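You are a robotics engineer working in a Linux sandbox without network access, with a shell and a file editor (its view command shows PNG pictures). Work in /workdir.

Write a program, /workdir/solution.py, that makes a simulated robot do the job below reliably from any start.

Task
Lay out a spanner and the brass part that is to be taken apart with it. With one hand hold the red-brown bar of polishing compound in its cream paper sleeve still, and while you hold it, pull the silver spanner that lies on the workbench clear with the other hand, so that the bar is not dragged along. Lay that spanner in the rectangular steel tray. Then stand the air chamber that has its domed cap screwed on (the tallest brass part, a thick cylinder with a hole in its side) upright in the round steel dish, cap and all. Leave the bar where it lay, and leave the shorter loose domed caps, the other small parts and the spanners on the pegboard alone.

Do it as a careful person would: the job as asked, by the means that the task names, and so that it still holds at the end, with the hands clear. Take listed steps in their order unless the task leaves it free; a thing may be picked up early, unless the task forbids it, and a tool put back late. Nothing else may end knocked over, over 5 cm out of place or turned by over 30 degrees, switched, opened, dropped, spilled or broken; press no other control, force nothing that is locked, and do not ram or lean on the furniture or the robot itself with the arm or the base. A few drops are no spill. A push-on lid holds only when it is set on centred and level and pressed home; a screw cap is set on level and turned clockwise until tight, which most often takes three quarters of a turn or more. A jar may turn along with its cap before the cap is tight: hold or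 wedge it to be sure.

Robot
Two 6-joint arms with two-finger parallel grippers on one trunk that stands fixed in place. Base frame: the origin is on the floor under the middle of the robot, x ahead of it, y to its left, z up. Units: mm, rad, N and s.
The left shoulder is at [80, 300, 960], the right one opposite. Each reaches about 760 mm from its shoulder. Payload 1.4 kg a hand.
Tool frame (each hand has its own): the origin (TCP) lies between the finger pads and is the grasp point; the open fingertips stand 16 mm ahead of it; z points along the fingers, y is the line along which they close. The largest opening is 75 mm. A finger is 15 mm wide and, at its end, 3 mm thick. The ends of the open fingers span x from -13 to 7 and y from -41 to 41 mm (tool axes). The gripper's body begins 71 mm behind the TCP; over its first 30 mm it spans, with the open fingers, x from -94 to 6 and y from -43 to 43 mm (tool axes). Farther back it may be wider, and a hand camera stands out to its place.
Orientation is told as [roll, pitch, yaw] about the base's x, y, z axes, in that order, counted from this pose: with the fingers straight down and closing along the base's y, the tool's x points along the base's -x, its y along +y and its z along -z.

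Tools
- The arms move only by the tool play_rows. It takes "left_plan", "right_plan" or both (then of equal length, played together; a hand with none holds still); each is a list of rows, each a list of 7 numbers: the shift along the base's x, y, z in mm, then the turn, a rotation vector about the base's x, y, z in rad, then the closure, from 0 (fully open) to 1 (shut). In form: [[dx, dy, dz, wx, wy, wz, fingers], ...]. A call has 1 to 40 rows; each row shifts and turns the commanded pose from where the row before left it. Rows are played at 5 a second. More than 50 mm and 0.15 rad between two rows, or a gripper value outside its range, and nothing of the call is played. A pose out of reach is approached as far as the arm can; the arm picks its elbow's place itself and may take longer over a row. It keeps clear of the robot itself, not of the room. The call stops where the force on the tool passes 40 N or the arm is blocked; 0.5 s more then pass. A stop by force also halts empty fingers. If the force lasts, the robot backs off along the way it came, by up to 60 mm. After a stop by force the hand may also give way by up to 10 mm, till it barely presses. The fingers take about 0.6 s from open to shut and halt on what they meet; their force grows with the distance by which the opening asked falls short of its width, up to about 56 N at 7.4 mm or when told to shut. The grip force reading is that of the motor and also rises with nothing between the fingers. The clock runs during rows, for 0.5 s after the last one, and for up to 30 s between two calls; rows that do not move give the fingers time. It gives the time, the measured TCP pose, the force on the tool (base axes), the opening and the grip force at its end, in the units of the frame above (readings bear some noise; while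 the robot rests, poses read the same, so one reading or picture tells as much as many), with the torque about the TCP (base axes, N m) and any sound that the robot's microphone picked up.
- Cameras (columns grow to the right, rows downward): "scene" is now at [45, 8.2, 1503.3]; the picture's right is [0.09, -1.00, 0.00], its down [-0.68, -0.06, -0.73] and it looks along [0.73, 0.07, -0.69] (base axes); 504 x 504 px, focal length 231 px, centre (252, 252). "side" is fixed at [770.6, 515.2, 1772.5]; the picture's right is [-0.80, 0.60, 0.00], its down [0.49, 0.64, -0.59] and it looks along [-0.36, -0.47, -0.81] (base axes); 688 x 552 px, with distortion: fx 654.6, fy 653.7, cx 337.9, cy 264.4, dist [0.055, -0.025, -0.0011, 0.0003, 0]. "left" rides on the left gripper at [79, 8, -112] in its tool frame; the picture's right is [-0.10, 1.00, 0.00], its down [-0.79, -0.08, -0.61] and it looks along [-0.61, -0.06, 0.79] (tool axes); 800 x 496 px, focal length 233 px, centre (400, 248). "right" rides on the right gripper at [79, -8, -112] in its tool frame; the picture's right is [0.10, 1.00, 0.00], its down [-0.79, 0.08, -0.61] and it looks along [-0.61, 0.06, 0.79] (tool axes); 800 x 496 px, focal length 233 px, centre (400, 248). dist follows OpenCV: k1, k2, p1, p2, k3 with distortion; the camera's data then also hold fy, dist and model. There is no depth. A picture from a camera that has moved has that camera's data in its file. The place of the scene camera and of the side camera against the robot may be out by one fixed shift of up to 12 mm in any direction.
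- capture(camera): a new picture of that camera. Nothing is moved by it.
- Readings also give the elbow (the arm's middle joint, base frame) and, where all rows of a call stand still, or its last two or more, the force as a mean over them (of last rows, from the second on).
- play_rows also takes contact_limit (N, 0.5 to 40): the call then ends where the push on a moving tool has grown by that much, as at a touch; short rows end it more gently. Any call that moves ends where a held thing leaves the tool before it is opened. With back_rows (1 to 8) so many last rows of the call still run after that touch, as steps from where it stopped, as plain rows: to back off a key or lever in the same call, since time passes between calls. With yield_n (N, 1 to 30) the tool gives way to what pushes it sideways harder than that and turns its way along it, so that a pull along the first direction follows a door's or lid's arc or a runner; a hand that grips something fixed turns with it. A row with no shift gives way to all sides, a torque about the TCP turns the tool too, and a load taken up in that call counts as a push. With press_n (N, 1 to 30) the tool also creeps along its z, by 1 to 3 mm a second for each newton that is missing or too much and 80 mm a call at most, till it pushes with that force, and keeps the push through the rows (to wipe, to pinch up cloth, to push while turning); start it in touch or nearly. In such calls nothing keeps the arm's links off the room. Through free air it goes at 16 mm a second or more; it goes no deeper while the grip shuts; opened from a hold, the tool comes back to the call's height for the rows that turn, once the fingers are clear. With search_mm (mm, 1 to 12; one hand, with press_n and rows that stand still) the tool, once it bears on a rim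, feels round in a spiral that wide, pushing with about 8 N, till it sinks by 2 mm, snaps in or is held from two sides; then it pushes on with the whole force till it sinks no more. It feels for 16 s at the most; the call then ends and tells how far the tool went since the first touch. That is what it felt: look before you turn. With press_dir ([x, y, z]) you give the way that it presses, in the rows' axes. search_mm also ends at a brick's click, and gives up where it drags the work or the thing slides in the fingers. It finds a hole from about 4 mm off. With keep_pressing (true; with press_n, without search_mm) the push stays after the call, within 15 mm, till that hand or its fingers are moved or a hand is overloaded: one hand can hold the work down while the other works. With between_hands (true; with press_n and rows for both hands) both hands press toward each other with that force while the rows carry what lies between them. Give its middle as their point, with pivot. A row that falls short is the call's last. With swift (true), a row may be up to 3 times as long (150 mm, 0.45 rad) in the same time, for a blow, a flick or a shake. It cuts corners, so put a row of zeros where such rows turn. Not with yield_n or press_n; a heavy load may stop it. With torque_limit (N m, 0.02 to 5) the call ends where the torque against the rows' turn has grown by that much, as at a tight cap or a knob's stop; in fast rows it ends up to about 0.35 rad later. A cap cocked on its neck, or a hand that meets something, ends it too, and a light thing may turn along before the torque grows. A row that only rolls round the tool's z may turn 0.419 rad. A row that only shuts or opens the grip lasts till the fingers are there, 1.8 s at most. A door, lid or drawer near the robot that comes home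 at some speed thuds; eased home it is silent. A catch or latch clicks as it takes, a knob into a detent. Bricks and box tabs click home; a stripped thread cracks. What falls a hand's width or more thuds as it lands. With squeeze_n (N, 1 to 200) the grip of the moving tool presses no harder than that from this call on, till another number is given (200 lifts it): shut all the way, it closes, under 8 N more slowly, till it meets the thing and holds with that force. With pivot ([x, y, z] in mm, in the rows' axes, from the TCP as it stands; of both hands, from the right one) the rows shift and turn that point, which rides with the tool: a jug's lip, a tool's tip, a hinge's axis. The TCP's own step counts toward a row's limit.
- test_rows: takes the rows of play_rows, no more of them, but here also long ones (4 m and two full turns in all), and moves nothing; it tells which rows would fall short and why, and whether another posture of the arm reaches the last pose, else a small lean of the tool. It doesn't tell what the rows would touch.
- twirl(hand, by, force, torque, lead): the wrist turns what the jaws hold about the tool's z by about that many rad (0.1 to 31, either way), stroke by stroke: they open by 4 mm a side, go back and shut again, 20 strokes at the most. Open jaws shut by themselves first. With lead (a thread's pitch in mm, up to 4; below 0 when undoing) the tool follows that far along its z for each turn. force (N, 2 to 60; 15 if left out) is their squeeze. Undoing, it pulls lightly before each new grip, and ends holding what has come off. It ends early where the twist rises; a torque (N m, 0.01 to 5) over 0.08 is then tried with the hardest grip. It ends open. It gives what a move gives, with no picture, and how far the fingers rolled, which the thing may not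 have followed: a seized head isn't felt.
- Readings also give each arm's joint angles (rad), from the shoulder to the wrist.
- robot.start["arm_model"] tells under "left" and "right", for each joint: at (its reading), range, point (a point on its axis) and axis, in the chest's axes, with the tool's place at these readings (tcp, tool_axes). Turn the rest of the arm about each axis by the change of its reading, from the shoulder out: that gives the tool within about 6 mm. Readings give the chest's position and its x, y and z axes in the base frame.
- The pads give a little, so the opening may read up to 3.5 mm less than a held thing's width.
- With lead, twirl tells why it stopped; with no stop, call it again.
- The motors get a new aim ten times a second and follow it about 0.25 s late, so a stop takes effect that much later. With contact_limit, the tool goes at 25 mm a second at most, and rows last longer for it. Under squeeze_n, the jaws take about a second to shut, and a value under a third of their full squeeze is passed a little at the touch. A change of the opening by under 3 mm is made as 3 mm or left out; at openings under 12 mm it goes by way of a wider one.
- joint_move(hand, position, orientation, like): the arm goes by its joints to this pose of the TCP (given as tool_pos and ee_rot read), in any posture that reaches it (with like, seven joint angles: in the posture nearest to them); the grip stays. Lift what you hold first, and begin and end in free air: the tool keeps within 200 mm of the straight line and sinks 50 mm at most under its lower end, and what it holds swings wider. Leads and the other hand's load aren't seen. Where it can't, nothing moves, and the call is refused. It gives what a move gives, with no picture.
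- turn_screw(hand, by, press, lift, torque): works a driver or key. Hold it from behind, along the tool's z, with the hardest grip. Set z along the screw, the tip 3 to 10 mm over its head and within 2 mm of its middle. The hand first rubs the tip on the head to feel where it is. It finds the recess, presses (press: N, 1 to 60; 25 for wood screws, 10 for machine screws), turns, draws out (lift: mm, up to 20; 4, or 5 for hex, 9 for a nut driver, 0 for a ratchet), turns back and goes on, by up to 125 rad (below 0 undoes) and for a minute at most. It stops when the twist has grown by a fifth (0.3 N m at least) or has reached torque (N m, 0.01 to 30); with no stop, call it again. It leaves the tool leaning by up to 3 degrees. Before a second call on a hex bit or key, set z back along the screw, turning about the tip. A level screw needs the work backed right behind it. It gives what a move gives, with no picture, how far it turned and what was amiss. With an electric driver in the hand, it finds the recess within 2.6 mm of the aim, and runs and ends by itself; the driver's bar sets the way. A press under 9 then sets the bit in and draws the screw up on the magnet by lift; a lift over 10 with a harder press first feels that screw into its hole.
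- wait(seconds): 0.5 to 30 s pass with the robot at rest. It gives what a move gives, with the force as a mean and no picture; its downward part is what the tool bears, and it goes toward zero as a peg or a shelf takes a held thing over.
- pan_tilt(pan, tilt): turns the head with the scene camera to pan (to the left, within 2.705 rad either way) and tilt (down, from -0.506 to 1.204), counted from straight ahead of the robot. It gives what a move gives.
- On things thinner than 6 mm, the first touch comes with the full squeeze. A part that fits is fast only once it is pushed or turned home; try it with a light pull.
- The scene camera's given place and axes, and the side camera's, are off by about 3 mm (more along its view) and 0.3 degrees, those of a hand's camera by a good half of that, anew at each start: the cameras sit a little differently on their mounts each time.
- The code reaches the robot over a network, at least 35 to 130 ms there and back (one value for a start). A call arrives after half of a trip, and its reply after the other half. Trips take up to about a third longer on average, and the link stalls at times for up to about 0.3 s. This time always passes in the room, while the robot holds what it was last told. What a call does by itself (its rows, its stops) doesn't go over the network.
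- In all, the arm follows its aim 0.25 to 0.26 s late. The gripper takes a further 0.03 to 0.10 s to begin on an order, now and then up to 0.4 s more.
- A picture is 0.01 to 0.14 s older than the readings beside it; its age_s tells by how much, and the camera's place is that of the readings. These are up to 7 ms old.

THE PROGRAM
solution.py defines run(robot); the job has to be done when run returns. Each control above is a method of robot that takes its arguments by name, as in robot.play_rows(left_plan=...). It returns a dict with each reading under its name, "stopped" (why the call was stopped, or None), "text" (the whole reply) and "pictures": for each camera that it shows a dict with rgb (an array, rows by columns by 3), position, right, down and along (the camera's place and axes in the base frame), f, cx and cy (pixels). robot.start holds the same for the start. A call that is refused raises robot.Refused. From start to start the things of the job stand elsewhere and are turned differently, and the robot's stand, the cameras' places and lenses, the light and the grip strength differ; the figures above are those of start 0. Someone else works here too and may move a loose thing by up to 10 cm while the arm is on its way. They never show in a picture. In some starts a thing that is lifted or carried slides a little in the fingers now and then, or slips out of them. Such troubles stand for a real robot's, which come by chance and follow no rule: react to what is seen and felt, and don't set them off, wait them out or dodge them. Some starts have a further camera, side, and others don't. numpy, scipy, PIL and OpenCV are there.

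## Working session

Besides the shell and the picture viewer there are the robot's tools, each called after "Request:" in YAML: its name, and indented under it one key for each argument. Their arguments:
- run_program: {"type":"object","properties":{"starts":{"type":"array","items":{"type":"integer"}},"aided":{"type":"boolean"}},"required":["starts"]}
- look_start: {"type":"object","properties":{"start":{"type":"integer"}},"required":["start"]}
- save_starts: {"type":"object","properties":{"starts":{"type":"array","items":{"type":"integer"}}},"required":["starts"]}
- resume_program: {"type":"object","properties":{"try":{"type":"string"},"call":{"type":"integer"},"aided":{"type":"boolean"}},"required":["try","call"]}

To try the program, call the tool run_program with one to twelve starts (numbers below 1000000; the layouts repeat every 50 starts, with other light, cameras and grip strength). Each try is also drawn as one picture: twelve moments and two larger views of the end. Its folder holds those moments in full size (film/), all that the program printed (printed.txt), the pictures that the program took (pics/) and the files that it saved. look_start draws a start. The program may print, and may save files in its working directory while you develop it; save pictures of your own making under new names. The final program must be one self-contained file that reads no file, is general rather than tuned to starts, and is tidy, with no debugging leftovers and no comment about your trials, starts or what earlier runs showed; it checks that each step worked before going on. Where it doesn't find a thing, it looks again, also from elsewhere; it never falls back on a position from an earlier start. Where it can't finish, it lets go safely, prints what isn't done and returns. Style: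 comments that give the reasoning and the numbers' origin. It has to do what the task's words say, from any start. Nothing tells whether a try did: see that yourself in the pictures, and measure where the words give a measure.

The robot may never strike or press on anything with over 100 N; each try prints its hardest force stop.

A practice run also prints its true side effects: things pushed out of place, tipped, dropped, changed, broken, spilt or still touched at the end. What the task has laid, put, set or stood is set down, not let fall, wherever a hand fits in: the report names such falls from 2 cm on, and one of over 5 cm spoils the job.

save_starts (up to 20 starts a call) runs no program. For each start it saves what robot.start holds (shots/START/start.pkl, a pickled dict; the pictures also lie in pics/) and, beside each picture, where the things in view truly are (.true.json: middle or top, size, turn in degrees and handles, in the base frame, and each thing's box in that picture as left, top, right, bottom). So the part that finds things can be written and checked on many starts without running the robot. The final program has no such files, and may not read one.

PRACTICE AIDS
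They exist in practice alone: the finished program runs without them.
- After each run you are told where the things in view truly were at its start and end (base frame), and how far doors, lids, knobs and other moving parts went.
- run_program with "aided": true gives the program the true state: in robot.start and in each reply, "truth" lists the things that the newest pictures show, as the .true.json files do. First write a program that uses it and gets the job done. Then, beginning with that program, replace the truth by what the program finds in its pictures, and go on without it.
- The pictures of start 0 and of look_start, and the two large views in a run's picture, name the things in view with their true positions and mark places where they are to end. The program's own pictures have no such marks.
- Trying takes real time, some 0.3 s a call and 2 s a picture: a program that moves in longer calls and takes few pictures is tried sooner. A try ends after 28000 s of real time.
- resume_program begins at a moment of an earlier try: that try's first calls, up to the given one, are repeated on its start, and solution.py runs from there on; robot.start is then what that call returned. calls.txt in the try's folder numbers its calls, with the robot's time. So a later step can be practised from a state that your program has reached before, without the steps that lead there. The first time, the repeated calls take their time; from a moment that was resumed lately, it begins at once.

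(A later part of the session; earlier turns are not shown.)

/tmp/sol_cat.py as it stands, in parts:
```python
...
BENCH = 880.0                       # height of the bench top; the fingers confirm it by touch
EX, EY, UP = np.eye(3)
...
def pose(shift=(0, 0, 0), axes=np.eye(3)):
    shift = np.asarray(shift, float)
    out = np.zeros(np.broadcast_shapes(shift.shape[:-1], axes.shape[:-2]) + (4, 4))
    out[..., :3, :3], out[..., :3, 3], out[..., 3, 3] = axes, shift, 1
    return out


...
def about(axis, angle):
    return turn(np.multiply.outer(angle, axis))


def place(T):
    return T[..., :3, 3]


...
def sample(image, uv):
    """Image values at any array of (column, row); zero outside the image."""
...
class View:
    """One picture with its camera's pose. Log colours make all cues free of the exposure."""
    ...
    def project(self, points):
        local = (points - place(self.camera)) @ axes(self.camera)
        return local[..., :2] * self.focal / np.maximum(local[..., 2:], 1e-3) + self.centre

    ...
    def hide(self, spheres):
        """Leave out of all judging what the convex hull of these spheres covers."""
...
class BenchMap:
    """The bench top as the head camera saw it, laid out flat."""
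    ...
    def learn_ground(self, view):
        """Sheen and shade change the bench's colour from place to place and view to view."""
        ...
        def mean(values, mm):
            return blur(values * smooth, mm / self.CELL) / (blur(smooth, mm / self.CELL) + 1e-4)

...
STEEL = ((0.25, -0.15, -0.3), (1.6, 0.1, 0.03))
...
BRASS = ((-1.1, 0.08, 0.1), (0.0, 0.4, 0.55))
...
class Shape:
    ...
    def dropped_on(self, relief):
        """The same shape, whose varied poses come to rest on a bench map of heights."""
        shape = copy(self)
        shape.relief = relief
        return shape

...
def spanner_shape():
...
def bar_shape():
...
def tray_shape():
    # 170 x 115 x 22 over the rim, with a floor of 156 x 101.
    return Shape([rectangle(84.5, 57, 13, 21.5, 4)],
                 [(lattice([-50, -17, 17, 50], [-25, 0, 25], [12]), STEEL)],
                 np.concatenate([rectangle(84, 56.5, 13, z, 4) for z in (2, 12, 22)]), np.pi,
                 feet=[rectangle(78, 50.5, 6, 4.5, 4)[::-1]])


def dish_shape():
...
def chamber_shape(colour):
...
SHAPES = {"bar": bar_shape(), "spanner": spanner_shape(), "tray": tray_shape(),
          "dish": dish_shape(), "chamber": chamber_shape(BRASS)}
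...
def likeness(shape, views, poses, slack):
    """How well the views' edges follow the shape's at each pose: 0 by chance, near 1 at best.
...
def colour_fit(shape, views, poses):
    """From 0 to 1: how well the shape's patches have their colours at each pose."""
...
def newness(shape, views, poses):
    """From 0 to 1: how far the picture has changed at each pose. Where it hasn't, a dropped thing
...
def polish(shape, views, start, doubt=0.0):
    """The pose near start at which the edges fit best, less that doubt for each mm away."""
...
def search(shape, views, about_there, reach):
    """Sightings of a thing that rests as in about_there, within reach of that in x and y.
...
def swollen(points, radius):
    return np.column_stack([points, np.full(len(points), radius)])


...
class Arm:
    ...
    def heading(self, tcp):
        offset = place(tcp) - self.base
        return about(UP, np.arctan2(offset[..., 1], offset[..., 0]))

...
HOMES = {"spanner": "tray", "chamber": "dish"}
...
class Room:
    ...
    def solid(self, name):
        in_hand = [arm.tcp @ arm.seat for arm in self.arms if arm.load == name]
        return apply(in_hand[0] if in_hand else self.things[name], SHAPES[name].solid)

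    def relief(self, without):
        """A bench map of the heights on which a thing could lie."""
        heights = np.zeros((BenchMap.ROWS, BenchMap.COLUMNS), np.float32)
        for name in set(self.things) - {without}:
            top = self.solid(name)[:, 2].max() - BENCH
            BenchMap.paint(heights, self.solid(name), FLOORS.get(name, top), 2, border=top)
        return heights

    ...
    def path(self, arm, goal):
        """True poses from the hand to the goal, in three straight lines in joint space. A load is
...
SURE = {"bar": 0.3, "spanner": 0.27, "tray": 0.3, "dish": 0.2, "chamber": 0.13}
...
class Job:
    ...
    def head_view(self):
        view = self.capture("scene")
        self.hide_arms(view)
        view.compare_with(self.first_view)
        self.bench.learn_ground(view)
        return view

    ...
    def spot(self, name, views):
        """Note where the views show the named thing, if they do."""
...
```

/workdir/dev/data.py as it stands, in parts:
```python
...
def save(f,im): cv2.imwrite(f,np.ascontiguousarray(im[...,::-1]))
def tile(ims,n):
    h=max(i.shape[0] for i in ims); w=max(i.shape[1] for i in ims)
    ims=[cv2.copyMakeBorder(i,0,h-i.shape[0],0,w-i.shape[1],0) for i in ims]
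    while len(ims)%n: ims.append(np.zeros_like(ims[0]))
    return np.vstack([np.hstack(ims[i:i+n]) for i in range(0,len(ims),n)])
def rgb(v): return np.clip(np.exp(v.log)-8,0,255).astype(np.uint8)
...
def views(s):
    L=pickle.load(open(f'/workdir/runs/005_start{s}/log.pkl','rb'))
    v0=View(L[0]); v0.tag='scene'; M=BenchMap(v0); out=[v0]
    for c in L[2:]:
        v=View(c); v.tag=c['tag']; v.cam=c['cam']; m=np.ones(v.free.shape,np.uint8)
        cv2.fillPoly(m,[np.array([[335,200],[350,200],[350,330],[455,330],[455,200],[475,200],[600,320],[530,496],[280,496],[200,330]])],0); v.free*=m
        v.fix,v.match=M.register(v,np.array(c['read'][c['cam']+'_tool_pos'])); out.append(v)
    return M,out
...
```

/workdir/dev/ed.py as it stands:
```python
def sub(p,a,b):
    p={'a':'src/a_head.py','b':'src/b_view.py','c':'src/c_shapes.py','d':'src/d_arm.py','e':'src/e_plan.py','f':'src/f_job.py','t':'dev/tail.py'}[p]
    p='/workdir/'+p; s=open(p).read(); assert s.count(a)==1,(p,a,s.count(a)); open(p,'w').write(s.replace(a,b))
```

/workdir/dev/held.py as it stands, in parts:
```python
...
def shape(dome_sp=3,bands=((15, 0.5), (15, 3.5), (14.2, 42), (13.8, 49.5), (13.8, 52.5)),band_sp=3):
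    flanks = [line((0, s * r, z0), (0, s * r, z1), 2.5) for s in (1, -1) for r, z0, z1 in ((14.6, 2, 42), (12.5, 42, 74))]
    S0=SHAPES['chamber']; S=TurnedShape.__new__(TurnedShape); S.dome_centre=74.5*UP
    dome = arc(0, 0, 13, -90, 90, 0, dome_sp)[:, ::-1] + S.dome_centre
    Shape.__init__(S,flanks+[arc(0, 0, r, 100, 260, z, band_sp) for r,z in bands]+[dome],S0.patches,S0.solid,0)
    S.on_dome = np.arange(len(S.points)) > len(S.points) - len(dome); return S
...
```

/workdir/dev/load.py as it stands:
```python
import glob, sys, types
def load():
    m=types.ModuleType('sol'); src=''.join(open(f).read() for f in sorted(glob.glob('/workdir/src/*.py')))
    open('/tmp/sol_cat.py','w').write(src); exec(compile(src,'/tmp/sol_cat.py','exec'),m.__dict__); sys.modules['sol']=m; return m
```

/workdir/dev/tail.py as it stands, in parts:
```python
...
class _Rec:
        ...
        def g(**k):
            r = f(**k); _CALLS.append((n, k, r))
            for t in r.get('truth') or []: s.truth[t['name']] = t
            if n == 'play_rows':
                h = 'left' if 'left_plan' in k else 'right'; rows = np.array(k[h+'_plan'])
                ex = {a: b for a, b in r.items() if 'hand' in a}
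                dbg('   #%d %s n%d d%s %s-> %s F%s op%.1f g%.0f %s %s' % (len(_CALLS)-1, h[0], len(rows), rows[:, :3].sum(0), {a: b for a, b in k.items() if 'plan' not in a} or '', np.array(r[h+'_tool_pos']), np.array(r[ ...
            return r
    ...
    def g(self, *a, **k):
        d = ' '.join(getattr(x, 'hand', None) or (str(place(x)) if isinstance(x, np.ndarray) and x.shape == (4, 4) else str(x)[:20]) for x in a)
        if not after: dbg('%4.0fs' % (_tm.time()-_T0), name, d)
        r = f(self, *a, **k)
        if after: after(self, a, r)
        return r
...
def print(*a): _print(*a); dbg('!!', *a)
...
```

```bash
cd /workdir/dev && export OMP_NUM_THREADS=1 OPENBLAS_NUM_THREADS=1; rm ../runs/027_start2{04,10,14}/calls.pkl; cat > finds.py <<'EOF'
from data import *
import sol
class Case:
    def __init__(s,f):
        c=s.c=pickle.load(open(f,'rb')); s.tag=os.path.basename(f)[:-4].replace('start','')
        class R: start=c['read']
        job=s.job=Job(R); job.things.update(c['things0']); job.first_view=View(c['first']); job.bench=BenchMap(job.first_view)
        for name in HOMES: job.first_view.hide(swollen(job.room.solid(name),0))
        job.things.update(c['things']); job.capture=lambda cam: View(c['head']); s.views=[job.head_view()]
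        for p,cam,free in c['hands']:
            v=View(p); v.camera=cam; v.free=np.float32(free); job.bench.learn_ground(v); s.views.append(v)
        s.marks=[(np.array(c['truth'][n]['centre'][:2]),place(job.things[n])[:2]-c['truth'][n]['centre'][:2]) for n in ('bar','tray','dish')]
    def offset(s,p):
        w=np.array([1/(np.linalg.norm(a-p[:2])**2+60**2) for a,_ in s.marks]); return np.r_[w@np.array([b for _,b in s.marks])/w.sum(),0]
    def true_poses(s):
        t=s.c['truth']['spanner']; c=np.array(t['centre']); c=c+s.offset(c)
        return [pose(c,about(UP,np.radians(t['yaw']))@about(EY,np.radians(k*t['tilt'])))@pose((0,0,-4)) for k in (1,-1)]
    def err(s,name,T):
        t=s.c['truth'][name]; c=np.array(t['centre']); e=(T@[0,0,{'chamber':21,'spanner':4}[name],1])[:3]-c-s.offset(c)
        dy=(np.degrees(np.arctan2(T[1,0],T[0,0]))-t['yaw']+180)%360-180 if name=='spanner' else 0
        return np.r_[e,dy,np.degrees(np.arccos(min(1,T[2,2])))-t['tilt']].round().astype(int)
def cases(*pats):
    for p in pats:
        for f in sorted(glob.glob('/workdir/dev/cache/finds/'+p+'*')): yield Case(f)
EOF
cat > e_tmp.py <<'EOF'
from finds import *
ims=[]
for c in cases('027_start204_098','027_start214_072','027_start210_184','027_start210_119'):
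    S=SHAPES['spanner'].dropped_on(c.job.room.relief('spanner')); V=c.views
    Ts=c.true_poses(); t=max([polish(SHAPES['spanner'],V,T) for T in Ts],key=lambda s:s.edges); u=polish(S,V,Ts[0])
    print(c.tag,'free-true e%.2f s%.2f'%t[1:],c.err('spanner',t.pose),'settled e%.2f s%.2f new %.2f'%(*u[1:],newness(S,V,u.pose[None])[0]),c.err('spanner',u.pose),'per view',[('%.2f %.2f'%(likeness(S,[v],u.pose[None],.25)[0],colour_fit(S,[v],u.pose[None])[0])) for v in V])
    for k in range(len(V)):
        F=sorted(search(S,V[k:]+V[:k],pose((530,0,BENCH)),(220,600)),key=lambda s:-s.score); print('   ',k,*['e%.2f s%.2f %s'%(*f[1:],c.err('spanner',f.pose)) for f in F[:2]])
    for v in (V[0],V[-1]):
        k=5 if v is V[0] else 3
        uv=v.project(place(u.pose)).astype(int); r=200//k; box=np.s_[max(uv[1]-r,0):uv[1]+r,max(uv[0]-r,0):uv[0]+r]
        ims.append(cv2.resize(rgb(v)[box],None,fx=k,fy=k,interpolation=cv2.INTER_CUBIC))
        if v is V[0]: ims.append(cv2.resize(np.dstack([np.uint8(v.changed*255)]*3)[box],None,fx=k,fy=k,interpolation=0))
save('/tmp/o.png',tile(ims,3))
EOF
python e_tmp.py
```

```text
027_204_098 free-true e0.43 s0.30 [ 2 -2  0  0  0] settled e0.43 s0.29 new 0.40 [ 3 -2  2  1  2] per view ['0.49 0.78', '0.00 0.00', '0.42 0.56']
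    0 e0.28 s0.20 [-23   6  -2  -1  -2] e0.28 s0.19 [-21   6  -2  -1  -2]
    1 e0.14 s0.03 [ 212 -230  -16   98  -12] e0.14 s0.03 [ 221 -241  -16  -74  -12]
    2 e0.27 s0.19 [-21   4  -2   1  -2] e0.28 s0.15 [ -29    6   -3 -180   -2]
027_214_072 free-true e0.39 s0.36 [-1 -4  0 -1  0] settled e0.23 s0.23 new 0.40 [ 8 -3 -9  1  0] per view ['0.15 1.00', '0.13 1.00', '0.36 1.00']
    0 e0.20 s0.06 [-97  82 -22 103  -1] e0.21 s0.06 [-97 107 -22 -77  -1]
    1 e0.18 s0.07 [  31  782   17 -128   29] e0.19 s0.05 [  7 785  15  40  29]
    2 e0.31 s0.07 [250 813 -22  15  -1] e0.29 s0.06 [246 825 -22  25  -1]
027_210_184 free-true e0.43 s0.38 [ 5 -1  0  0  0] settled e0.43 s0.38 new 0.40 [ 5 -1  0  0  0] per view ['0.39 1.00', '0.43 0.65', '0.47 1.00']
    0 e0.30 s0.16 [  1  15   9 -13  -7] e0.43 s0.15 [ 5 -1  0  0  0]
    1 e0.30 s0.16 [  1  15   9 -13  -7] e0.43 s0.15 [ 5 -1  0  0  0]
    2 e0.43 s0.15 [ 5 -1  0  0  0] e0.28 s0.08 [  9  -1   0 179   0]
027_210_119 free-true e0.48 s0.39 [-1  5  0  1  0] settled e0.49 s0.39 new 0.54 [ 0  4  0 -1 -1] per view ['0.29 1.00', '0.49 0.73']
    0 e0.16 s0.08 [ -27  429    0 -133   -1] e0.16 s0.08 [ -20  418    0 -132   -1]
    1 e0.49 s0.21 [ 0  4  0 -1 -1] e0.49 s0.21 [ 0  4  0 -1 -1]
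```

View /tmp/o.png

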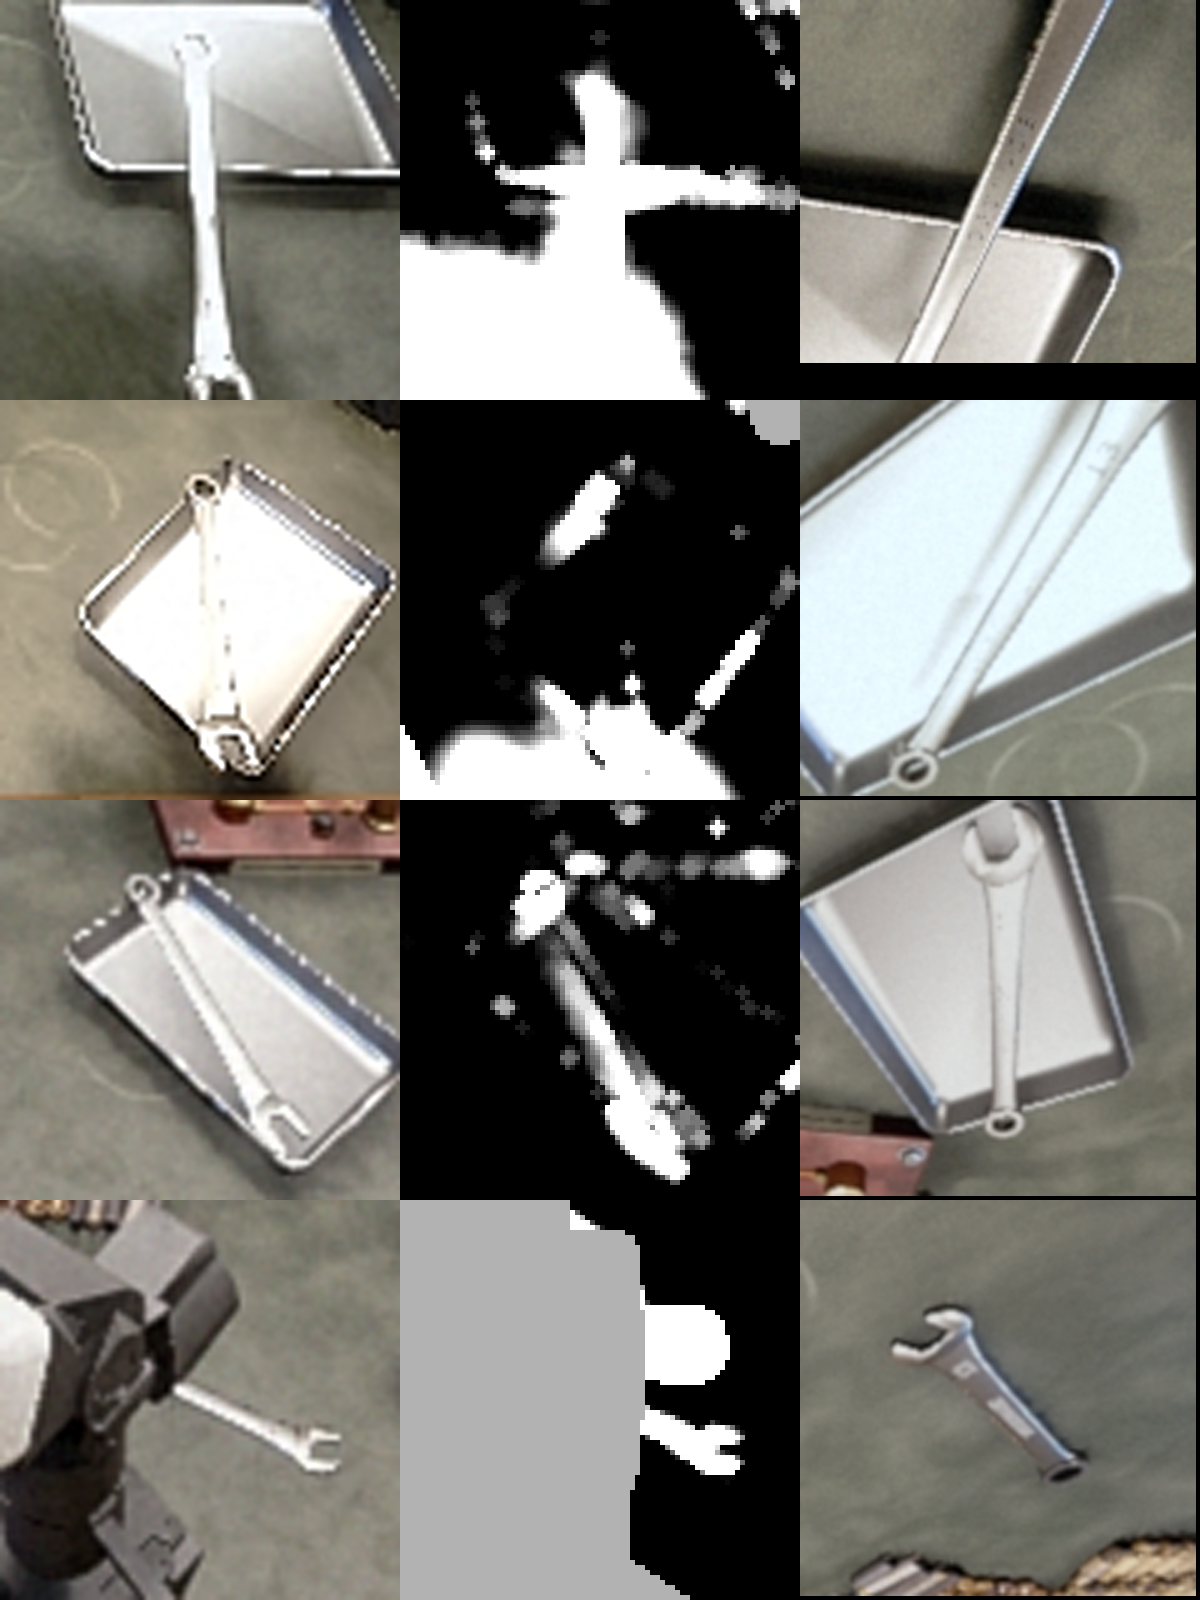

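```bash
cd /workdir/dev && export OMP_NUM_THREADS=1 OPENBLAS_NUM_THREADS=1; cat > e_tmp.py <<'EOF'
from ed import sub
sub('c', "length, depth = 0.9 * (body @ heading[0]).max(), -body[:, 2].min()", "length, depth = (body @ heading[0]).max() - 3, -body[:, 2].min()")
sub('c', "along = np.arange(-length, length + 1, 3)", "along = np.linspace(-length, length, int(length / 1.5))")
sub('c', """SHAPES = {"bar": bar_shape(), "spanner": spanner_shape(), "tray": tray_shape(),
          "dish": dish_shape(), "chamber": chamber_shape(BRASS)}""", """SHAPES = {"bar": bar_shape(), "tray": tray_shape(), "dish": dish_shape(),
          "spanner": spanner_shape(), "chamber": chamber_shape(BRASS)}""")
sub('c', """            share *= sample(view.changed, view.project(points)).mean(1) ** 2
    return share
""", """            share *= sample(view.changed, view.project(points)).mean(1)
    # Against the tray's steel, only some 60 % of the spanner make a change.
    return np.minimum(share / (0.6 if shape.patches[0][1] is STEEL else 1), 1) ** 2
""")
EOF
python e_tmp.py; cat > t_finds.py <<'EOF'
from finds import *
import multiprocessing as mp
def one(f):
    c=Case(f); job=c.job; t=c.c['truth']; out=''
    for name in HOMES:
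        if np.hypot(*c.err(name,job.things[name])[:2])<12 and t[name]['tilt']<20: continue
        job.touched={name}; job.lost={name}; F=[]; sf=sol.search
        def s2(*a): r=sf(*a); F.extend(r); return r
        sol.search=s2; t0=time.time(); job.spot(name,c.views); sol.search=sf
        ok=lambda e: np.hypot(*e[:2])<10 and abs(e[3])<8 and abs(e[2])<8
        good=max([s.score for s in F if ok(c.err(name,s.pose))],default=0); bad=max([s for s in F if not ok(c.err(name,s.pose))],key=lambda s:s.score)
        e=c.err(name,job.things[name]); res='LOST' if name in job.lost else 'ok' if ok(e) else 'WRONG'
        if res!='ok' or good<1.25*max(bad.score,SURE[name]): out+='%s %s z%d %s good %.2f bad %.2f %s %.0fs\n'%(c.tag,name[:2],t[name]['centre'][2],res,good,bad.score,c.err(name,bad.pose),time.time()-t0)
        else: out+='.'
    return out
if __name__=='__main__':
    fs=[f for p in sys.argv[1:] or [''] for f in sorted(glob.glob('/workdir/dev/cache/finds/'+p+'*'))]
    with mp.Pool(2) as p:
        for o in p.imap(one,fs): print(o,end='',flush=True)
EOF
timeout 575 python t_finds.py 027 025_start20 025_start21[134]
```

```text
.027_204_087 sp z900 ok good 0.32 bad 0.29 [   0    0    2 -179    1] 9s
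027_204_098 sp z900 ok good 0.30 bad 0.26 [   1   -1    2 -180    1] 16s
027_204_111 sp z900 ok good 0.30 bad 0.26 [   0   -1    2 -180    1] 17s
027_204_124 sp z900 ok good 0.31 bad 0.27 [  -2    0    2 -180   -1] 16s
.027_209_101 sp z888 ok good 0.38 bad 0.33 [0 9 9 2 5] 15s
.........027_213_106 sp z888 ok good 0.31 bad 0.28 [ -6   4   1 178   0] 15s
027_214_061 sp z906 ok good 0.33 bad 0.21 [  4   0   0 178  -1] 7s
027_214_072 sp z906 ok good 0.33 bad 0.25 [  6  -4  -5 178   2] 13s
..025_204_056 sp z904 ok good 0.37 bad 0.31 [ -7 -27  -6   1   5] 7s
......025_209_058 sp z904 ok good 0.50 bad 0.40 [ -1   3   2 179  -3] 5s
025_209_100 sp z904 WRONG good 0.23 bad 0.52 [40 -1  2  0 -2] 7s
025_209_147 sp z888 LOST good 0.00 bad 0.26 [26  8 13  1  8] 15s
.025_211_110 sp z888 ok good 0.41 bad 0.35 [  3  -1   0 179  -1] 6s
.025_213_106 sp z905 ok good 0.33 bad 0.29 [ -4   3   1 179  -2] 21s
025_213_134 sp z901 ok good 0.44 bad 0.37 [  -1   -1    0 -179    0] 11s
025_213_157 sp z900 ok good 0.45 bad 0.38 [  2   2   1 180   0] 10s
025_213_188 sp z901 ok good 0.43 bad 0.37 [ -1  -1   1 179   0] 10s
025_213_220 sp z901 WRONG good 0.34 bad 0.35 [12  5  4  1  2] 20s
025_213_245 sp z903 ok good 0.45 bad 0.38 [ -9   3   0 178  -1] 9s
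.025_214_103 sp z904 ok good 0.48 bad 0.39 [  0   3   2 179  -2] 6s
...
```

```bash
cd /workdir/dev && export OMP_NUM_THREADS=1 OPENBLAS_NUM_THREADS=1; python - <<'EOF'
s=open('finds.py').read()
s=s.replace("        s.marks=[","        job.lost=set()\n        for n in ('tray','dish'): job.spot(n,s.views)\n        s.marks=[")
open('finds.py','w').write(s)
EOF
timeout 575 python t_finds.py 025_start209 025_start213_220 017 020 021 022 023 024; grep 'tray' ../runs/025_start209/log.txt | grep 'found\|MISS' | cut -c1-120
```

```text
025_209_058 sp z904 ok good 0.50 bad 0.40 [ -1   3   2 179  -3] 4s
025_209_100 sp z904 WRONG good 0.23 bad 0.52 [40 -1  2  0 -2] 6s
025_209_147 sp z888 LOST good 0.00 bad 0.26 [26  8 13  1  8] 14s
025_213_220 sp z901 WRONG good 0.34 bad 0.35 [12  5  4  1  2] 18s
017_102_075 sp z888 ok good 0.31 bad 0.28 [-12   5   8   0   5] 14s
017_18_071 sp z888 ok good 0.43 bad 0.36 [  0   0   0 176  -1] 6s
.017_56_095 sp z888 ok good 0.46 bad 0.39 [  3   0   0 178  -1] 7s
.020_19_066 sp z888 ok good 0.37 bad 0.32 [   2   -3    0 -179   -1] 16s
..  found tray [ 444.6 -452.6  880. ] y119 t0 edge 0.54 score 0.54 true [ 438. -449.  891.] y121 t0
  found tray [ 441.6 -450.1  880. ] y121 t0 edge 0.45 score 0.45 true [ 438. -449.  891.] y121 t0
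  found tray [ 443.  -452.6  880. ] y121 t0 edge 0.53 score 0.53 true [ 438. -449.  891.] y121 t0
  MISSING tray [ 443.  -452.6  880. ] y121 t0 edge -0.00 score -0.00 true [ 482. -451.  891.] y152 t0
  MISSING tray [ 443.  -452.6  880. ] y121 t0 edge -0.00 score -0.00 true [ 482. -451.  891.] y152 t0
  MISSING tray [ 443.  -452.6  880. ] y121 t0 edge -0.01 score -0.00 true [ 482. -451.  891.] y152 t0
  MISSING tray [ 443.  -452.6  880. ] y121 t0 edge 0.01 score 0.01 true [ 482. -451.  891.] y152 t0
  MISSING tray [ 486.6 -453.8  880. ] y151 t0 edge 0.42 score 0.21 true [ 482. -451.  891.] y152 t0
  MISSING tray [ 487.  -453.4  880. ] y151 t0 edge 0.38 score 0.29 true [ 482. -451.  891.] y152 t0multiprocessing.pool.RemoteTraceback: 
"""
Traceback (most recent call last):
  File "/workdir/dev/t_finds.py", line 9, in one
    sol.search=s2; t0=time.time(); job.spot(name,c.views); sol.search=sf
                                   ~~~~~~~~^^^^^^^^^^^^^^
  File "/tmp/sol_cat.py", line 1484, in spot
    found += self.search_for(name, views[first:] + views[:first], way_up, (220, 600))
             ~~~~~~~~~~~~~~~^^^^^^^^^^^^^^^^^^^^^^^^^^^^^^^^^^^^^^^^^^^^^^^^^^^^^^^^^
  File "/tmp/sol_cat.py", line 1438, in search_for
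    return search(shape, views, about_there, reach)
  File "/workdir/dev/t_finds.py", line 8, in s2
    def s2(*a): r=sf(*a); F.extend(r); return r
                  ~~^^^^
  File "/tmp/sol_cat.py", line 665, in search
    poses = shape.varied(about_there, shifts)
  File "/tmp/sol_cat.py", line 427, in varied
    middles = self.settled(middles)
  File "/tmp/sol_cat.py", line 446, in settled
    along = np.linspace(-length, length, int(length / 1.5))
ValueError: Number of samples, -2, must be non-negative.
"""

The above exception was the direct cause of the following exception:

Traceback (most recent call last):
  File "/workdir/dev/t_finds.py", line 19, in <module>
    for o in p.imap(one,fs): print(o,end='',flush=True)
             ~~~~~~^^^^^^^^
ValueError: Number of samples, -2, must be non-negative.
```

```bash
cd /workdir/dev && export OMP_NUM_THREADS=1 OPENBLAS_NUM_THREADS=1; cat > e_tmp.py <<'EOF'
from ed import sub
sub('c', "length, depth = (body @ heading[0]).max() - 3, -body[:, 2].min()", "length, depth = 0.96 * (body @ heading[0]).max(), -body[:, 2].min()")
sub('c', "along = np.linspace(-length, length, int(length / 1.5))", "along = np.linspace(-length, length, int(length / 1.5) + 1)")
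EOF
python e_tmp.py; (timeout 900 python t_finds.py 021 022 023 024 > /tmp/f1.txt 2>&1 &) ; cat > e_tmp.py <<'EOF'
import pickle,sys,numpy as np
C=pickle.load(open('../runs/025_start209/calls.pkl','rb')); last=None
for i,c in enumerate(C):
    for t in c[2].get('truth') or []:
        if t['name']=='steel parts tray' and (t['centre'],t['yaw'])!=last: last=(t['centre'],t['yaw']); print(i,c[0],last)
EOF
python e_tmp.py; awk '/view #102 /{p=1} p' ../runs/025_start209/log.txt | grep -v 'found bar\|found dish\|found chamber\|MISSING [dcb]' | head -75 | cut -c1-180
```

```text
0 start ([438.0, -449.0, 891.0], 121.0)
73 play_rows ([483.0, -450.0, 891.0], 151.0)
74 play_rows ([482.0, -451.0, 891.0], 152.0)
95 play_rows ([483.0, -451.0, 891.0], 152.0)
97 play_rows ([482.0, -451.0, 891.0], 152.0)
  view #102 r m0.75 [ 2.2 -3.6  1.3] [ 0.1 -0.5 -2.3]
  found spanner [ 467.7 -383.3  901.7] y174 t0 edge 0.52 score 0.52 true [ 463. -381.  904.] y174 t2
  MISSING tray [ 443.  -452.6  880. ] y121 t0 edge 0.01 score 0.01 true [ 482. -451.  891.] y152 t0
 270s take right spanner 958
  grip u-41 z17 yaw180 tilt0 pitch16
   #103 r n4 d[0. 0. 0.] {'squeeze_n': 200}-> [ 429.4 -295.5 1110. ] F[-2.3 -1.2 -2. ] op21.6 g0  
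 276s travel right [ 494.7 -386.3  973.5]
   #104 r n6 d[  63.1  -87.1 -137.9] -> [ 491.8 -379.4  971.4] F[-7.2  1.4 -2.5] op21.6 g0  
  view #105 r m0.70 [ 3.5 -1.3  0.4] [-0.5 -0.3 -2.1]
  look spanner [ 467.  -382.6  901.7] y173 t0 edge 0.54 col 1.00 free 0.64 true [ 463. -381.  904.] y174 t2
   #106 r n4 d[  1.7  -5.8 -19.9] -> [ 494.2 -386.1  951.8] F[ 2.3 -0.4  1.5] op21.6 g0  
   #107 r n2 d[ 0.5  0.8 -9.4] -> [ 495.1 -386.5  943.2] F[2.6 1.5 3.1] op21.6 g0  
  descended to +24.7 (until 24), off line 1.3
  view #108 r m0.70 [ 3.9 -2.3  0.2] [-0.5 -0.2 -1.9]
  look spanner [ 466.7 -382.4  901.7] y173 t0 edge 0.53 col 0.39 free 0.73 true [ 463. -381.  904.] y174 t2
   #109 r n3 d[  0.6   2.4 -12.3] -> [ 495.2 -385.4  928.8] F[ 3.9 -1.7  2.1] op21.6 g0  
   #110 r n2 d[ 1.5  1.2 -5. ] -> [ 497.3 -384.9  927.7] F[0.6 0.  0.7] op21.6 g0  
   #111 r n2 d[-0.5  0.7 -5.1] -> [ 496.3 -384.3  921.4] F[-0.3 -0.2  2.5] op21.6 g0  
   #112 r n2 d[ 1.4 -0.  -4.9] -> [ 497.9 -384.1  918.3] F[-5.6  0.8 -0.2] op21.6 g0  
   #113 r n2 d[ 0.2 -0.3 -5. ] -> [ 497.9 -384.3  918.2] F[-2.1  0.4  2.6] op21.6 g0  
   #114 r n2 d[ 0.7 -0.1 -5. ] -> [ 498.  -384.6  917.9] F[-0.6 -1.1  5.1] op21.6 g0  
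  descended to -1.0 (until -12), off line 0.6
   #115 r n7 d[0. 0. 0.] {'squeeze_n': 40}-> [ 498.4 -386.4  917.9] F[1.4 0.1 6.4] op12.0 g34  
  gripped 12.0
   #116 r n4 d[ 0.   0.  24.2] -> [ 497.5 -385.7  927.8] F[-5.9  0.8 -1.9] op12.0 g34  
   #117 r n3 d[ 0.9 -0.7 14.3] -> [ 497.2 -385.2  933.2] F[-2.6  0.  -2.5] op12.0 g34  
   #118 r n2 d[ 1.2 -1.2  8.9] -> [ 498.7 -386.4  940.5] F[ 0.8 -0.7 -2.5] op12.0 g33  
 297s put right
  view #119 r m0.70 [ 3.5 -3.1 -0.7] [-0.5 -0.1 -2.1] load spanner [ 466.6 -382.5  923.3] y173 t1 sc 0.51 slip [0.1 2.7 0.1] 1 true [ 463. -382.  926.] y173 t2
 300s travel right [ 473.2 -472.2  951. ]
   #120 r n5 d[-29.  -82.8  11.2] -> [ 470.9 -466.3  952.4] F[-3.4  0.5 -3.6] op12.0 g33  
  view #121 r m0.82 [ 3.7 -1.7 -1. ] [-0.3 -0.3 -2. ] load spanner [ 443.6 -449.8  934.7] y152 t1 sc 0.43 slip [ 0.1  1.3 -0.7] 1 true [ 440. -449.  937.] y152 t3
  look tray [ 486.6 -453.8  880. ] y151 t0 edge 0.67 col 0.87 free 0.74 true [ 482. -451.  891.] y152 t0
!! Trying again: the tray has moved.
 305s recover spanner the tray has moved
 305s release_bar 
 305s find 
 305s travel left [ 430.  300. 1100.]
  view #123 l m0.74 [5.2 3.2 4.3] [0.8 0.3 0.8]
  view #124 r m0.82 [ 3.7 -1.6 -1.1] [-0.2 -0.3 -2. ] load spanner [ 443.2 -448.8  934. ] y152 t1 sc 0.42 slip [ 1.   1.9 -0.2] 0 true [ 440. -449.  937.] y152 t3
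  MISSING tray [ 486.6 -453.8  880. ] y151 t0 edge 0.42 score 0.21 true [ 482. -451.  891.] y152 t0
 316s put right
  view #125 r m0.82 [ 3.7 -1.6 -1.1] [-0.3 -0.3 -2. ] load spanner [ 443.3 -449.3  934. ] y152 t1 sc 0.42 slip [ 0.7  1.5 -0.1] -0 true [ 440. -449.  937.] y152 t3
 322s travel right [ 523.4 -454.1  950.5]
   #126 r n5 d[48.8 13.8 -0.8] -> [ 518.7 -457.3  962.5] F[-10.7   3.3  -5.4] op12.0 g33  
  view #127 r m0.78 [ 3.  -4.9 -0.8] [-0.5 -0.1 -2.4] load spanner [ 500.6 -460.2  943.8] y-180 t3 sc 0.56 slip [-13.8   2.5   5.1] -2 true [ 483. -459.  948.] y-179 t1
  look tray [ 486.6 -453.6  880. ] y152 t0 edge 0.67 col 0.87 free 0.62 true [ 482. -451.  891.] y152 t0
   #128 r n2 d[-10.4   5.6   0. ] -> [ 509.5 -450.7  962.9] F[-0.7 -1.4  0.7] op12.0 g33  
   #129 r n4 d[ -3.8   0.3 -20. ] -> [ 504.7 -450.   935. ] F[ 1.2  0.2 -1.4] op12.0 g34  
   #130 r n2 d[ 1.  -0.4 -3.6] -> [ 506.2 -450.5  929.4] F[ 6.7 -3.4  0.9] op12.0 g34  
  descended to +28.0 (until 30), off line 0.5
  view #131 r m0.74 [ 3.4 -5.1 -1.5] [-0.5  0.  -2.2] load spanner [ 473.2 -454.9  914.4] y-178 t4 sc 0.56 slip [-0.7  2.3 -1.3] 2 true [ 470. -453.  916.] y-177 t4
  look tray [ 487.  -453.4  880. ] y151 t0 edge 0.65 col 0.70 free 0.68 true [ 482. -451.  891.] y152 t0
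   #132 r n2 d[10.1  0.6  0. ] -> [ 514.6 -451.1  929.8] F[ 2.  -1.7 -1.2] op12.0 g34  
   #133 r n2 d[3.4 1.  0. ] -> [ 518.4 -449.6  930.3] F[ 4.7 -2.   0. ] op12.0 g34  
   #134 r n3 d[  0.4  -0.2 -14.3] -> [ 518.5 -449.5  915.3] F[ 7.4 -2.4  0. ] op12.0 g34  
   #135 r n2 d[ 0.3 -0.3 -6.8] -> [ 519.  -449.8  909.3] F[ 5.7 -1.3  0.7] op12.0 g34  
   #136 r n2 d[-0.2  0.  -5. ] -> [ 518.8 -449.6  905.7] F[ 8.9 -4.5  1.9] op12.0 g34  
   #137 r n2 d[ 0.  -0.2 -5. ] -> [ 518.9 -449.9  903.2] F[ 6.4 -2.6  3.4] op12.0 g34  
   #138 r n2 d[-0.1  0.1 -5. ] -> [ 518.9 -450.   902.9] F[ 5.7 -2.5  3.4] op12.0 g33  
   #139 r n2 d[ 0.  0. -5.] -> [ 518.9 -449.8  902.5] F[ 5.8 -2.   5.7] op12.0 g33  
  descended to +0.8 (until -15), off line 0.1
  view #140 r m0.76 [ 3.4 -4.7 -0.7] [-0.4  0.1 -2.3] load spanner [ 487.4 -453.2  886.2] y-179 t1 sc 0.55 slip [-1.2  2.1 -2.1] 3 true [ 483. -451.  888.] y-178 t1
   #141 r n1 d[0. 0. 8.] -> [ 518.7 -449.6  902.8] F[-5.4  1.2 -2.6] op12.0 g33  
   #142 r n5 d[0. 0. 0.] {'squeeze_n': 200}-> [ 519.4 -450.1  904.5] F[-2.2  0.8 -0.3] op21.9 g0  
   #143 r n6 d[-8.9  0.  54.3] -> [ 511.3 -448.6  951.2] F[-0.3 -0.3 -2.5] op21.9 g0  
   #144 r n2 d[-0.8 -1.5  7.6] -> [ 510.3 -449.2  957.4] F[-1.6  0.6 -1.4] op21.9 g0  
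  view #145 r m0.74 [ 4.  -2.4 -1.3] [-0.4  0.1 -2. ]
  look spanner [ 488.9 -452.1  884. ] y-180 t0 edge 0.65 col 0.76 free 0.73 true [ 483. -451.  888.] y-178 t1
 355s travel right [ 430. -300. 1100.]
   #146 r n8 d[-84.3 151.6 143.9] -> [ 430.6 -299.6 1109. ] F[ 6.3 -1.4  4.8] op21.9 g0  
 358s release_bar 
 358s find 
 358s travel left [ 430.  300. 1100.]
 358s travel right [ 430. -300. 1100.]
```

```bash
cd /workdir/dev && awk '/view #59 /{p=1} /#97 /{p=0} p' ../runs/025_start209/log.txt | grep -v 'found bar\|found dish\|found chamber\|MISSING [dcb]\|release_bar\|s find' | head -60 | cut -c1-150; sleep 200; cat /tmp/f1.txt
```

```text
  view #59 r m0.77 [ 2.1 -3.8  1.6] [ 0.1 -0.5 -2.4]
  found spanner [ 457.  -379.9  901.7] y173 t0 edge 0.50 score 0.50 true [ 453. -379.  904.] y173 t3
  found tray [ 443.  -452.6  880. ] y121 t0 edge 0.53 score 0.53 true [ 438. -449.  891.] y121 t0
 134s take right spanner 2092
  grip u-11 z17 yaw180 tilt0 pitch32
   #60 r n4 d[0. 0. 0.] {'squeeze_n': 200}-> [ 426.2 -298.4 1106.7] F[-3.1  0.1 -3.1] op47.6 g0  
 142s travel right [ 444.1 -378.4  971.8]
   #61 r n5 d[  15.8  -76.1 -136.4] -> [ 443.6 -373.8  967.5] F[ 4.1 -0.4  1. ] op47.6 g0  
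  view #62 r m0.72 [ 2.6 -3.   0. ] [ 0.1 -0.1 -2.1]
  look spanner [ 457.7 -380.1  901.7] y173 t0 edge 0.43 col 0.48 free 1.00 true [ 453. -379.  904.] y173 t3
   #63 r n4 d[  5.2  -2.6 -19.2] -> [ 448.5 -375.6  952.6] F[1.1 0.2 1.6] op47.6 g0  
   #64 r n3 d[  2.1  -1.  -10.6] -> [ 450.7 -376.6  944. ] F[0.4 1.5 1.8] op47.6 g0  
   #65 r n2 d[-0.1 -0.  -2. ] -> [ 450.3 -377.1  940.2] F[-2.2  0.5  0.1] op47.6 g0  
  descended to +22.3 (until 24), off line 0.9
  view #66 r m0.69 [ 2.6 -2.1  0.2] [ 0.2 -0.3 -2. ]
  look spanner [ 458.3 -380.5  901.7] y174 t0 edge 0.40 col 0.51 free 1.00 true [ 453. -379.  904.] y173 t3
   #67 r n3 d[  4.3  -1.1 -10.5] -> [ 455.4 -378.8  932. ] F[0.5 0.1 1.8] op47.6 g0  
   #68 r n2 d[ 0.5  0.5 -6.8] -> [ 455.3 -378.2  924.4] F[-0.1  0.   1.1] op47.6 g0  
   #69 r n2 d[ 2.1 -0.3 -4.6] -> [ 456.7 -378.1  917.2] F[-1.4  1.6 -0.2] op47.6 g0  
   #70 r n2 d[ 2.7 -0.7 -4.4] -> [ 459.7 -379.5  915.5] F[-1.3 -0.3  1. ] op47.6 g0  
   #71 r n2 d[ 0.4  0.7 -5.1] -> [ 460.3 -378.9  910.7] F[ 0.  -0.5  0.6] op47.6 g0  
   #72 r n2 d[ 0.7 -0.  -3.5] -> [ 462. -379.  907.] F[ 0.  -0.9  1.5] op47.6 g0  
  descended to -12.5 (until -12), off line 0.9
   #73 r n11 d[0. 0. 0.] {'squeeze_n': 40}-> [ 464.9 -379.4  908.3] F[-1.7  0.4  2.2] op12.7 g37  
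  gripped 12.7
   #74 r n4 d[ 0.   0.  24.5] -> [ 457.7 -377.7  917.3] F[-0.7  0.1 -2.4] op12.7 g37  
   #75 r n3 d[ 7.2 -1.7 15.5] -> [ 462.3 -378.8  931. ] F[ 1.9 -1.1 -2.9] op12.7 g37  
 173s put right
  view #76 r m0.63 [ 2.5 -4.2 -0.4] [ 0.2 -0.  -2.2] load spanner [ 462.  -381.5  922.5] y175 t1 sc 0.60 slip [-4.6  1.2  4.4] 1 true [ 455. -379.  92
!! Trying again: there is no room to set the spanner down.
 177s recover spanner there is no room to 
   #77 l n6 d[0. 0. 0.] {'squeeze_n': 200}-> [600.3  -3.6 913.8] F[ 2.6 -1.4  1. ] op50.8 g0  
   #78 l n7 d[-22.5  15.7  59. ] -> [578.7  11.9 949.5] F[ 1.8 -1.3 -0.6] op50.8 g0  
   #79 l n3 d[-0.9  0.2 23.3] -> [576.8  12.7 980. ] F[-9.5  7.4 -3.5] op50.8 g0  
 187s travel left [ 430.  300. 1100.]
   #80 l n19 d[-150.7  286.6  119.5] -> [ 425.9  299.1 1098.2] F[ 6.9 -0.1  5.4] op50.8 g0  
 193s travel left [ 430.  300. 1100.]
  view #82 l m0.74 [5.5 3.2 4.5] [0.8 0.4 0.8]
  view #83 r m0.62 [ 2.6 -4.2 -0.4] [ 0.3 -0.  -2.2] load spanner [ 462.1 -381.5  922.2] y175 t1 sc 0.63 slip [-4.5  1.2  4.6] 1 true [ 455. -379.  92
  MISSING tray [ 443.  -452.6  880. ] y121 t0 edge -0.00 score -0.00 true [ 482. -451.  891.] y152 t0
 199s put right
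  view #84 r m0.63 [ 2.5 -4.2 -0.3] [ 0.3 -0.  -2.2] load spanner [ 462.  -381.5  922.3] y175 t1 sc 0.62 slip [-4.5  1.2  4.6] 1 true [ 455. -379.  92
!! Trying again: there is no room to set the spanner down.
 207s recover spanner there is no room to 
 207s travel left [ 430.  300. 1100.]
  view #86 l m0.74 [5.1 3.2 4.3] [0.8 0.3 0.8]
  view #87 r m0.63 [ 2.7 -4.  -0.5] [ 0.3 -0.1 -2.2] load spanner [ 462.1 -381.3  922.3] y175 t1 sc 0.62 slip [-4.6  1.3  4.5] 1 true [ 455. -379.  92
  MISSING tray [ 443.  -452.6  880. ] y121 t0 edge -0.00 score -0.00 true [ 482. -451.  891.] y152 t0
 218s put right
  view #88 r m0.62 [ 2.6 -4.2 -0.4] [ 0.3 -0.  -2.2] load spanner [ 462.1 -381.5  922.5] y175 t1 sc 0.62 slip [-4.7  1.2  4.4] 1 true [ 455. -379.  92
!! Trying again: there is no room to set the spanner down.
 226s recover spanner there is no room to 
 226s travel left [ 430.  300. 1100.]
  view #90 l m0.74 [5.3 3.3 4.4] [0.8 0.3 0.8]
  view #91 r m0.62 [ 2.6 -4.2 -0.4] [ 0.3 -0.  -2.2] load spanner [ 462.  -381.5  922.6] y175 t1 sc 0.62 slip [-4.7  1.2  4.4] 1 true [ 455. -379.  92
  MISSING tray [ 443.  -452.6  880. ] y121 t0 edge -0.01 score -0.00 true [ 482. -451.  891.] y152 t0
 235s put right
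  view #92 r m0.63 [ 2.7 -4.3 -0.5] [ 0.3 -0.1 -2.2] load spanner [ 462.1 -381.6  922.3] y175 t1 sc 0.62 slip [-4.6  1.2  4.5] 1 true [ 455. -379.  92
!! Trying again: there is no room to set the spanner down.
 243s recover spanner there is no room to 
..021_171_034 ch z916 WRONG good 0.12 bad 0.18 [-19 -21   0   0 -23] 9s
...021_175_034 ch z909 WRONG good 0.13 bad 0.16 [-10  42   0   0   0] 9s
022_22_100 sp z888 ok good 0.44 bad 0.35 [  4   2   0 176  -1] 6s
022_24_071 sp z888 ok good 0.39 bad 0.32 [   2   -2    0 -179   -1] 12s
022_25_072 sp z888 ok good 0.43 bad 0.36 [  1  -1   0 179  -1] 5s
022_25_096 sp z888 ok good 0.44 bad 0.38 [-11  -5   9   0   5] 5s
.022_26_076 sp z888 ok good 0.49 bad 0.42 [  2  -1   0 179  -1] 5s
022_27_051 sp z884 ok good 0.29 bad 0.25 [   2    1    0 -177   -1] 8s
.022_28_070 sp z888 ok good 0.50 bad 0.44 [   0    1    0 -178   -1] 6s
.023_202_068 sp z888 ok good 0.36 bad 0.32 [ -1   1   0 180  -1] 12s
023_212_115 sp z888 ok good 0.33 bad 0.28 [  7  -1   1 179  -1] 12s
023_217_106 sp z888 ok good 0.36 bad 0.33 [ -5   0   0 179  -1] 11s
.
```

```bash
cd /workdir/dev && export OMP_NUM_THREADS=1 OPENBLAS_NUM_THREADS=1; for r in 171 175; do grep 'found chamber\|look chamber\|MISSING chamber\|!!' ../runs/021_start$r/log.txt | cut -c1-130 | sed -n 4,10p; done; sed -i 's/length, depth = 0.96 \*/length, depth = 0.90 */' ../src/c_shapes.py; python t_finds.py 021_start171_034 021_start175_034;  sed -i 's/length, depth = 0.90 \*/length, depth = 0.96 */' ../src/c_shapes.py; grep -h "tray" ../runs/02[2-7]*/log.txt | grep 'found\|MISSING' | awk '{for(i=1;i<=NF;i++) if($i=="edge") e=$(i+1); else if($i=="score") s=$(i+1); if (e>0.2) printf "%.1f\n", s/e}' | sort | uniq -c
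```

```text
  look chamber [502.8 191.2 880. ] y0 t0 edge 0.56 col 0.46 free 1.00 true [500. 190. 901.] y-90 t0
!! Trying again: the chamber has slipped out.
  found chamber [365.9 306.7 901.1] y-143 t49 edge 0.19 score 0.19 true [370. 313. 916.] y129 t69
  look chamber [376.  316.2 901.1] y-146 t49 edge 0.32 col 0.91 free 1.00 true [370. 313. 916.] y129 t69
  look chamber [378.2 317.9 901.1] y-147 t49 edge 0.39 col 0.76 free 1.00 true [370. 313. 916.] y129 t69
  look chamber [401.2 315.7 894. ] y0 t0 edge 0.41 col 0.58 free 1.00 true [400. 312. 915.] y-136 t0
!! Done: the spanner lies in the tray and the chamber stands in the dish.
  look chamber [553.7 229.7 880. ] y0 t0 edge 0.54 col 0.31 free 1.00 true [550. 240. 901.] y-90 t0
!! Trying again: the chamber has slipped out.
  MISSING chamber [553.7 229.7 880. ] y0 t0 edge -0.02 score -0.00 true [480. 406. 909.] y17 t90
  found chamber [489.6 377.2 909. ] y106 t90 edge 0.27 score 0.18 true [480. 406. 909.] y17 t90
  look chamber [490.3 378.6 909. ] y107 t90 edge 0.45 col 0.68 free 0.92 true [480. 406. 909.] y17 t90
  look chamber [496.8 368.7 909. ] y109 t90 edge 0.49 col 0.37 free 0.74 true [480. 406. 909.] y17 t90
  look chamber [515.3 179.2 880. ] y0 t0 edge 0.42 col 0.68 free 1.00 true [511. 188. 901.] y153 t0
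021_171_034 ch z916 WRONG good 0.07 bad 0.17 [-18 -19  -2   0 -19] 9s
021_175_034 ch z909 WRONG good 0.13 bad 0.16 [-10  42   0   0   0] 9s
      1 0.5
      2 0.7
      3 0.8
     43 0.9
    166 1.0
```

```bash
cd /workdir/dev && cat > t_stats2.py <<'EOF'
import glob,re,collections
rows=[]
for d in sorted(glob.glob('/workdir/runs/0*/log.txt')):
    if int(d.split('/')[-2][:3])<14: continue
    L=open(d).read()
    for m in re.finditer(r'take \w+ spanner \d+\n  grip u(-?\d+) z\d+ yaw(-?\d+) tilt(-?\d+) pitch(-?\d+)(.*?)(?=s take |grip RAKE|\Z)',L,re.S):
        body=m[5]; g=re.search(r'gripped ([\d.]+)',body); de=re.findall(r'descended to ([+-][\d.]+) \(until -\d+\), off line ([\d.]+)',body)
        if not de: continue
        tr=re.search(r'!! Trying again: (.*)\.',body); res=tr[1] if tr else 'ok'
        if 'DROP' in body or 'no room' in res or 'moved' in res: res='ok'
        sw=(int(m[2])+90)%180-90
        rows.append((d.split('/')[-2].replace('start',''),int(m[1]),sw,int(m[3]),int(m[4]),de[0],g and g[1],res[-22:]))
print(len(rows),collections.Counter(r[-1] for r in rows))
for r in rows:
    if r[2] or r[3] or r[-1]!='ok': print(*r)
EOF
python t_stats2.py
```

```text
103 Counter({'ok': 74, 'panner has slipped out': 13, 'ers missed the spanner': 6, 'r has not come to rest': 4, 's now the measured one': 3, 'et down to the spanner': 1, ' bar is no longer held': 1, "re in each other's way": 1})
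014_51 0 0 0 16 ('+0.8', '1.0') 12.4 panner has slipped out
014_54 0 0 0 24 ('-2.0', '0.8') 12.6 panner has slipped out
014_54 0 0 0 24 ('-0.4', '1.5') 12.6 panner has slipped out
014_58 0 0 0 24 ('+23.3', '2.9') None et down to the spanner
014_61 0 8 0 40 ('-2.1', '0.8') 12.5 ok
016_16 15 0 0 40 ('+2.4', '2.7') None s now the measured one
016_16 15 0 0 40 ('-0.2', '0.4') 12.7  bar is no longer held
016_16 0 0 0 40 ('+2.2', '1.0') 12.4 re in each other's way
016_59 15 0 0 40 ('-1.2', '2.1') 12.7 r has not come to rest
017_109 15 0 0 40 ('+0.1', '0.5') 13.2 panner has slipped out
017_109 0 0 0 16 ('-9.4', '0.2') 16.5 s now the measured one
017_56 0 0 0 32 ('-1.0', '0.7') 12.6 panner has slipped out
017_66 0 -8 0 48 ('+2.2', '6.2') 12.3 ok
020_109 19 0 0 40 ('-1.8', '3.8') 13.2 panner has slipped out
020_20 4 0 0 32 ('-1.0', '1.1') 12.6 r has not come to rest
020_22 4 8 0 48 ('-5.2', '3.7') 12.2 ok
022_22 4 8 0 48 ('-3.7', '1.7') 12.6 panner has slipped out
022_25 4 8 0 40 ('-0.6', '2.7') 12.5 ok
022_27 4 8 0 40 ('-0.1', '3.7') 12.4 panner has slipped out
023_200 4 16 6 48 ('+0.7', '2.6') 12.5 ok
023_29 4 0 0 40 ('+4.1', '3.6') None ers missed the spanner
023_29 4 0 0 40 ('-4.2', '3.2') 12.6 r has not come to rest
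025_204 4 0 6 16 ('-10.7', '0.3') 13.2 ok
025_210 4 -24 -6 48 ('+1.0', '4.0') None ers missed the spanner
025_210 19 -24 -6 48 ('+0.4', '5.2') None ers missed the spanner
025_210 19 -24 -6 48 ('-0.4', '4.4') None ers missed the spanner
025_210 34 -24 -6 48 ('-0.4', '3.7') None ers missed the spanner
025_210 49 -24 0 48 ('-3.0', '3.8') None s now the measured one
025_210 49 -32 -6 48 ('+0.4', '3.1') None ers missed the spanner
025_213 -11 0 0 40 ('-10.6', '4.2') 12.7 panner has slipped out
025_213 34 0 0 32 ('-3.5', '3.6') 14.4 panner has slipped out
026_210 4 0 6 48 ('+2.2', '3.3') 12.6 r has not come to rest
026_260 19 0 6 48 ('+1.0', '2.5') 13.0 ok
027_204 4 0 0 24 ('-1.5', '1.0') 12.4 panner has slipped out
027_210 19 -8 6 40 ('+2.3', '0.9') 13.2 panner has slipped out
027_210 19 -8 6 40 ('+1.3', '0.6') 13.2 panner has slipped out
```

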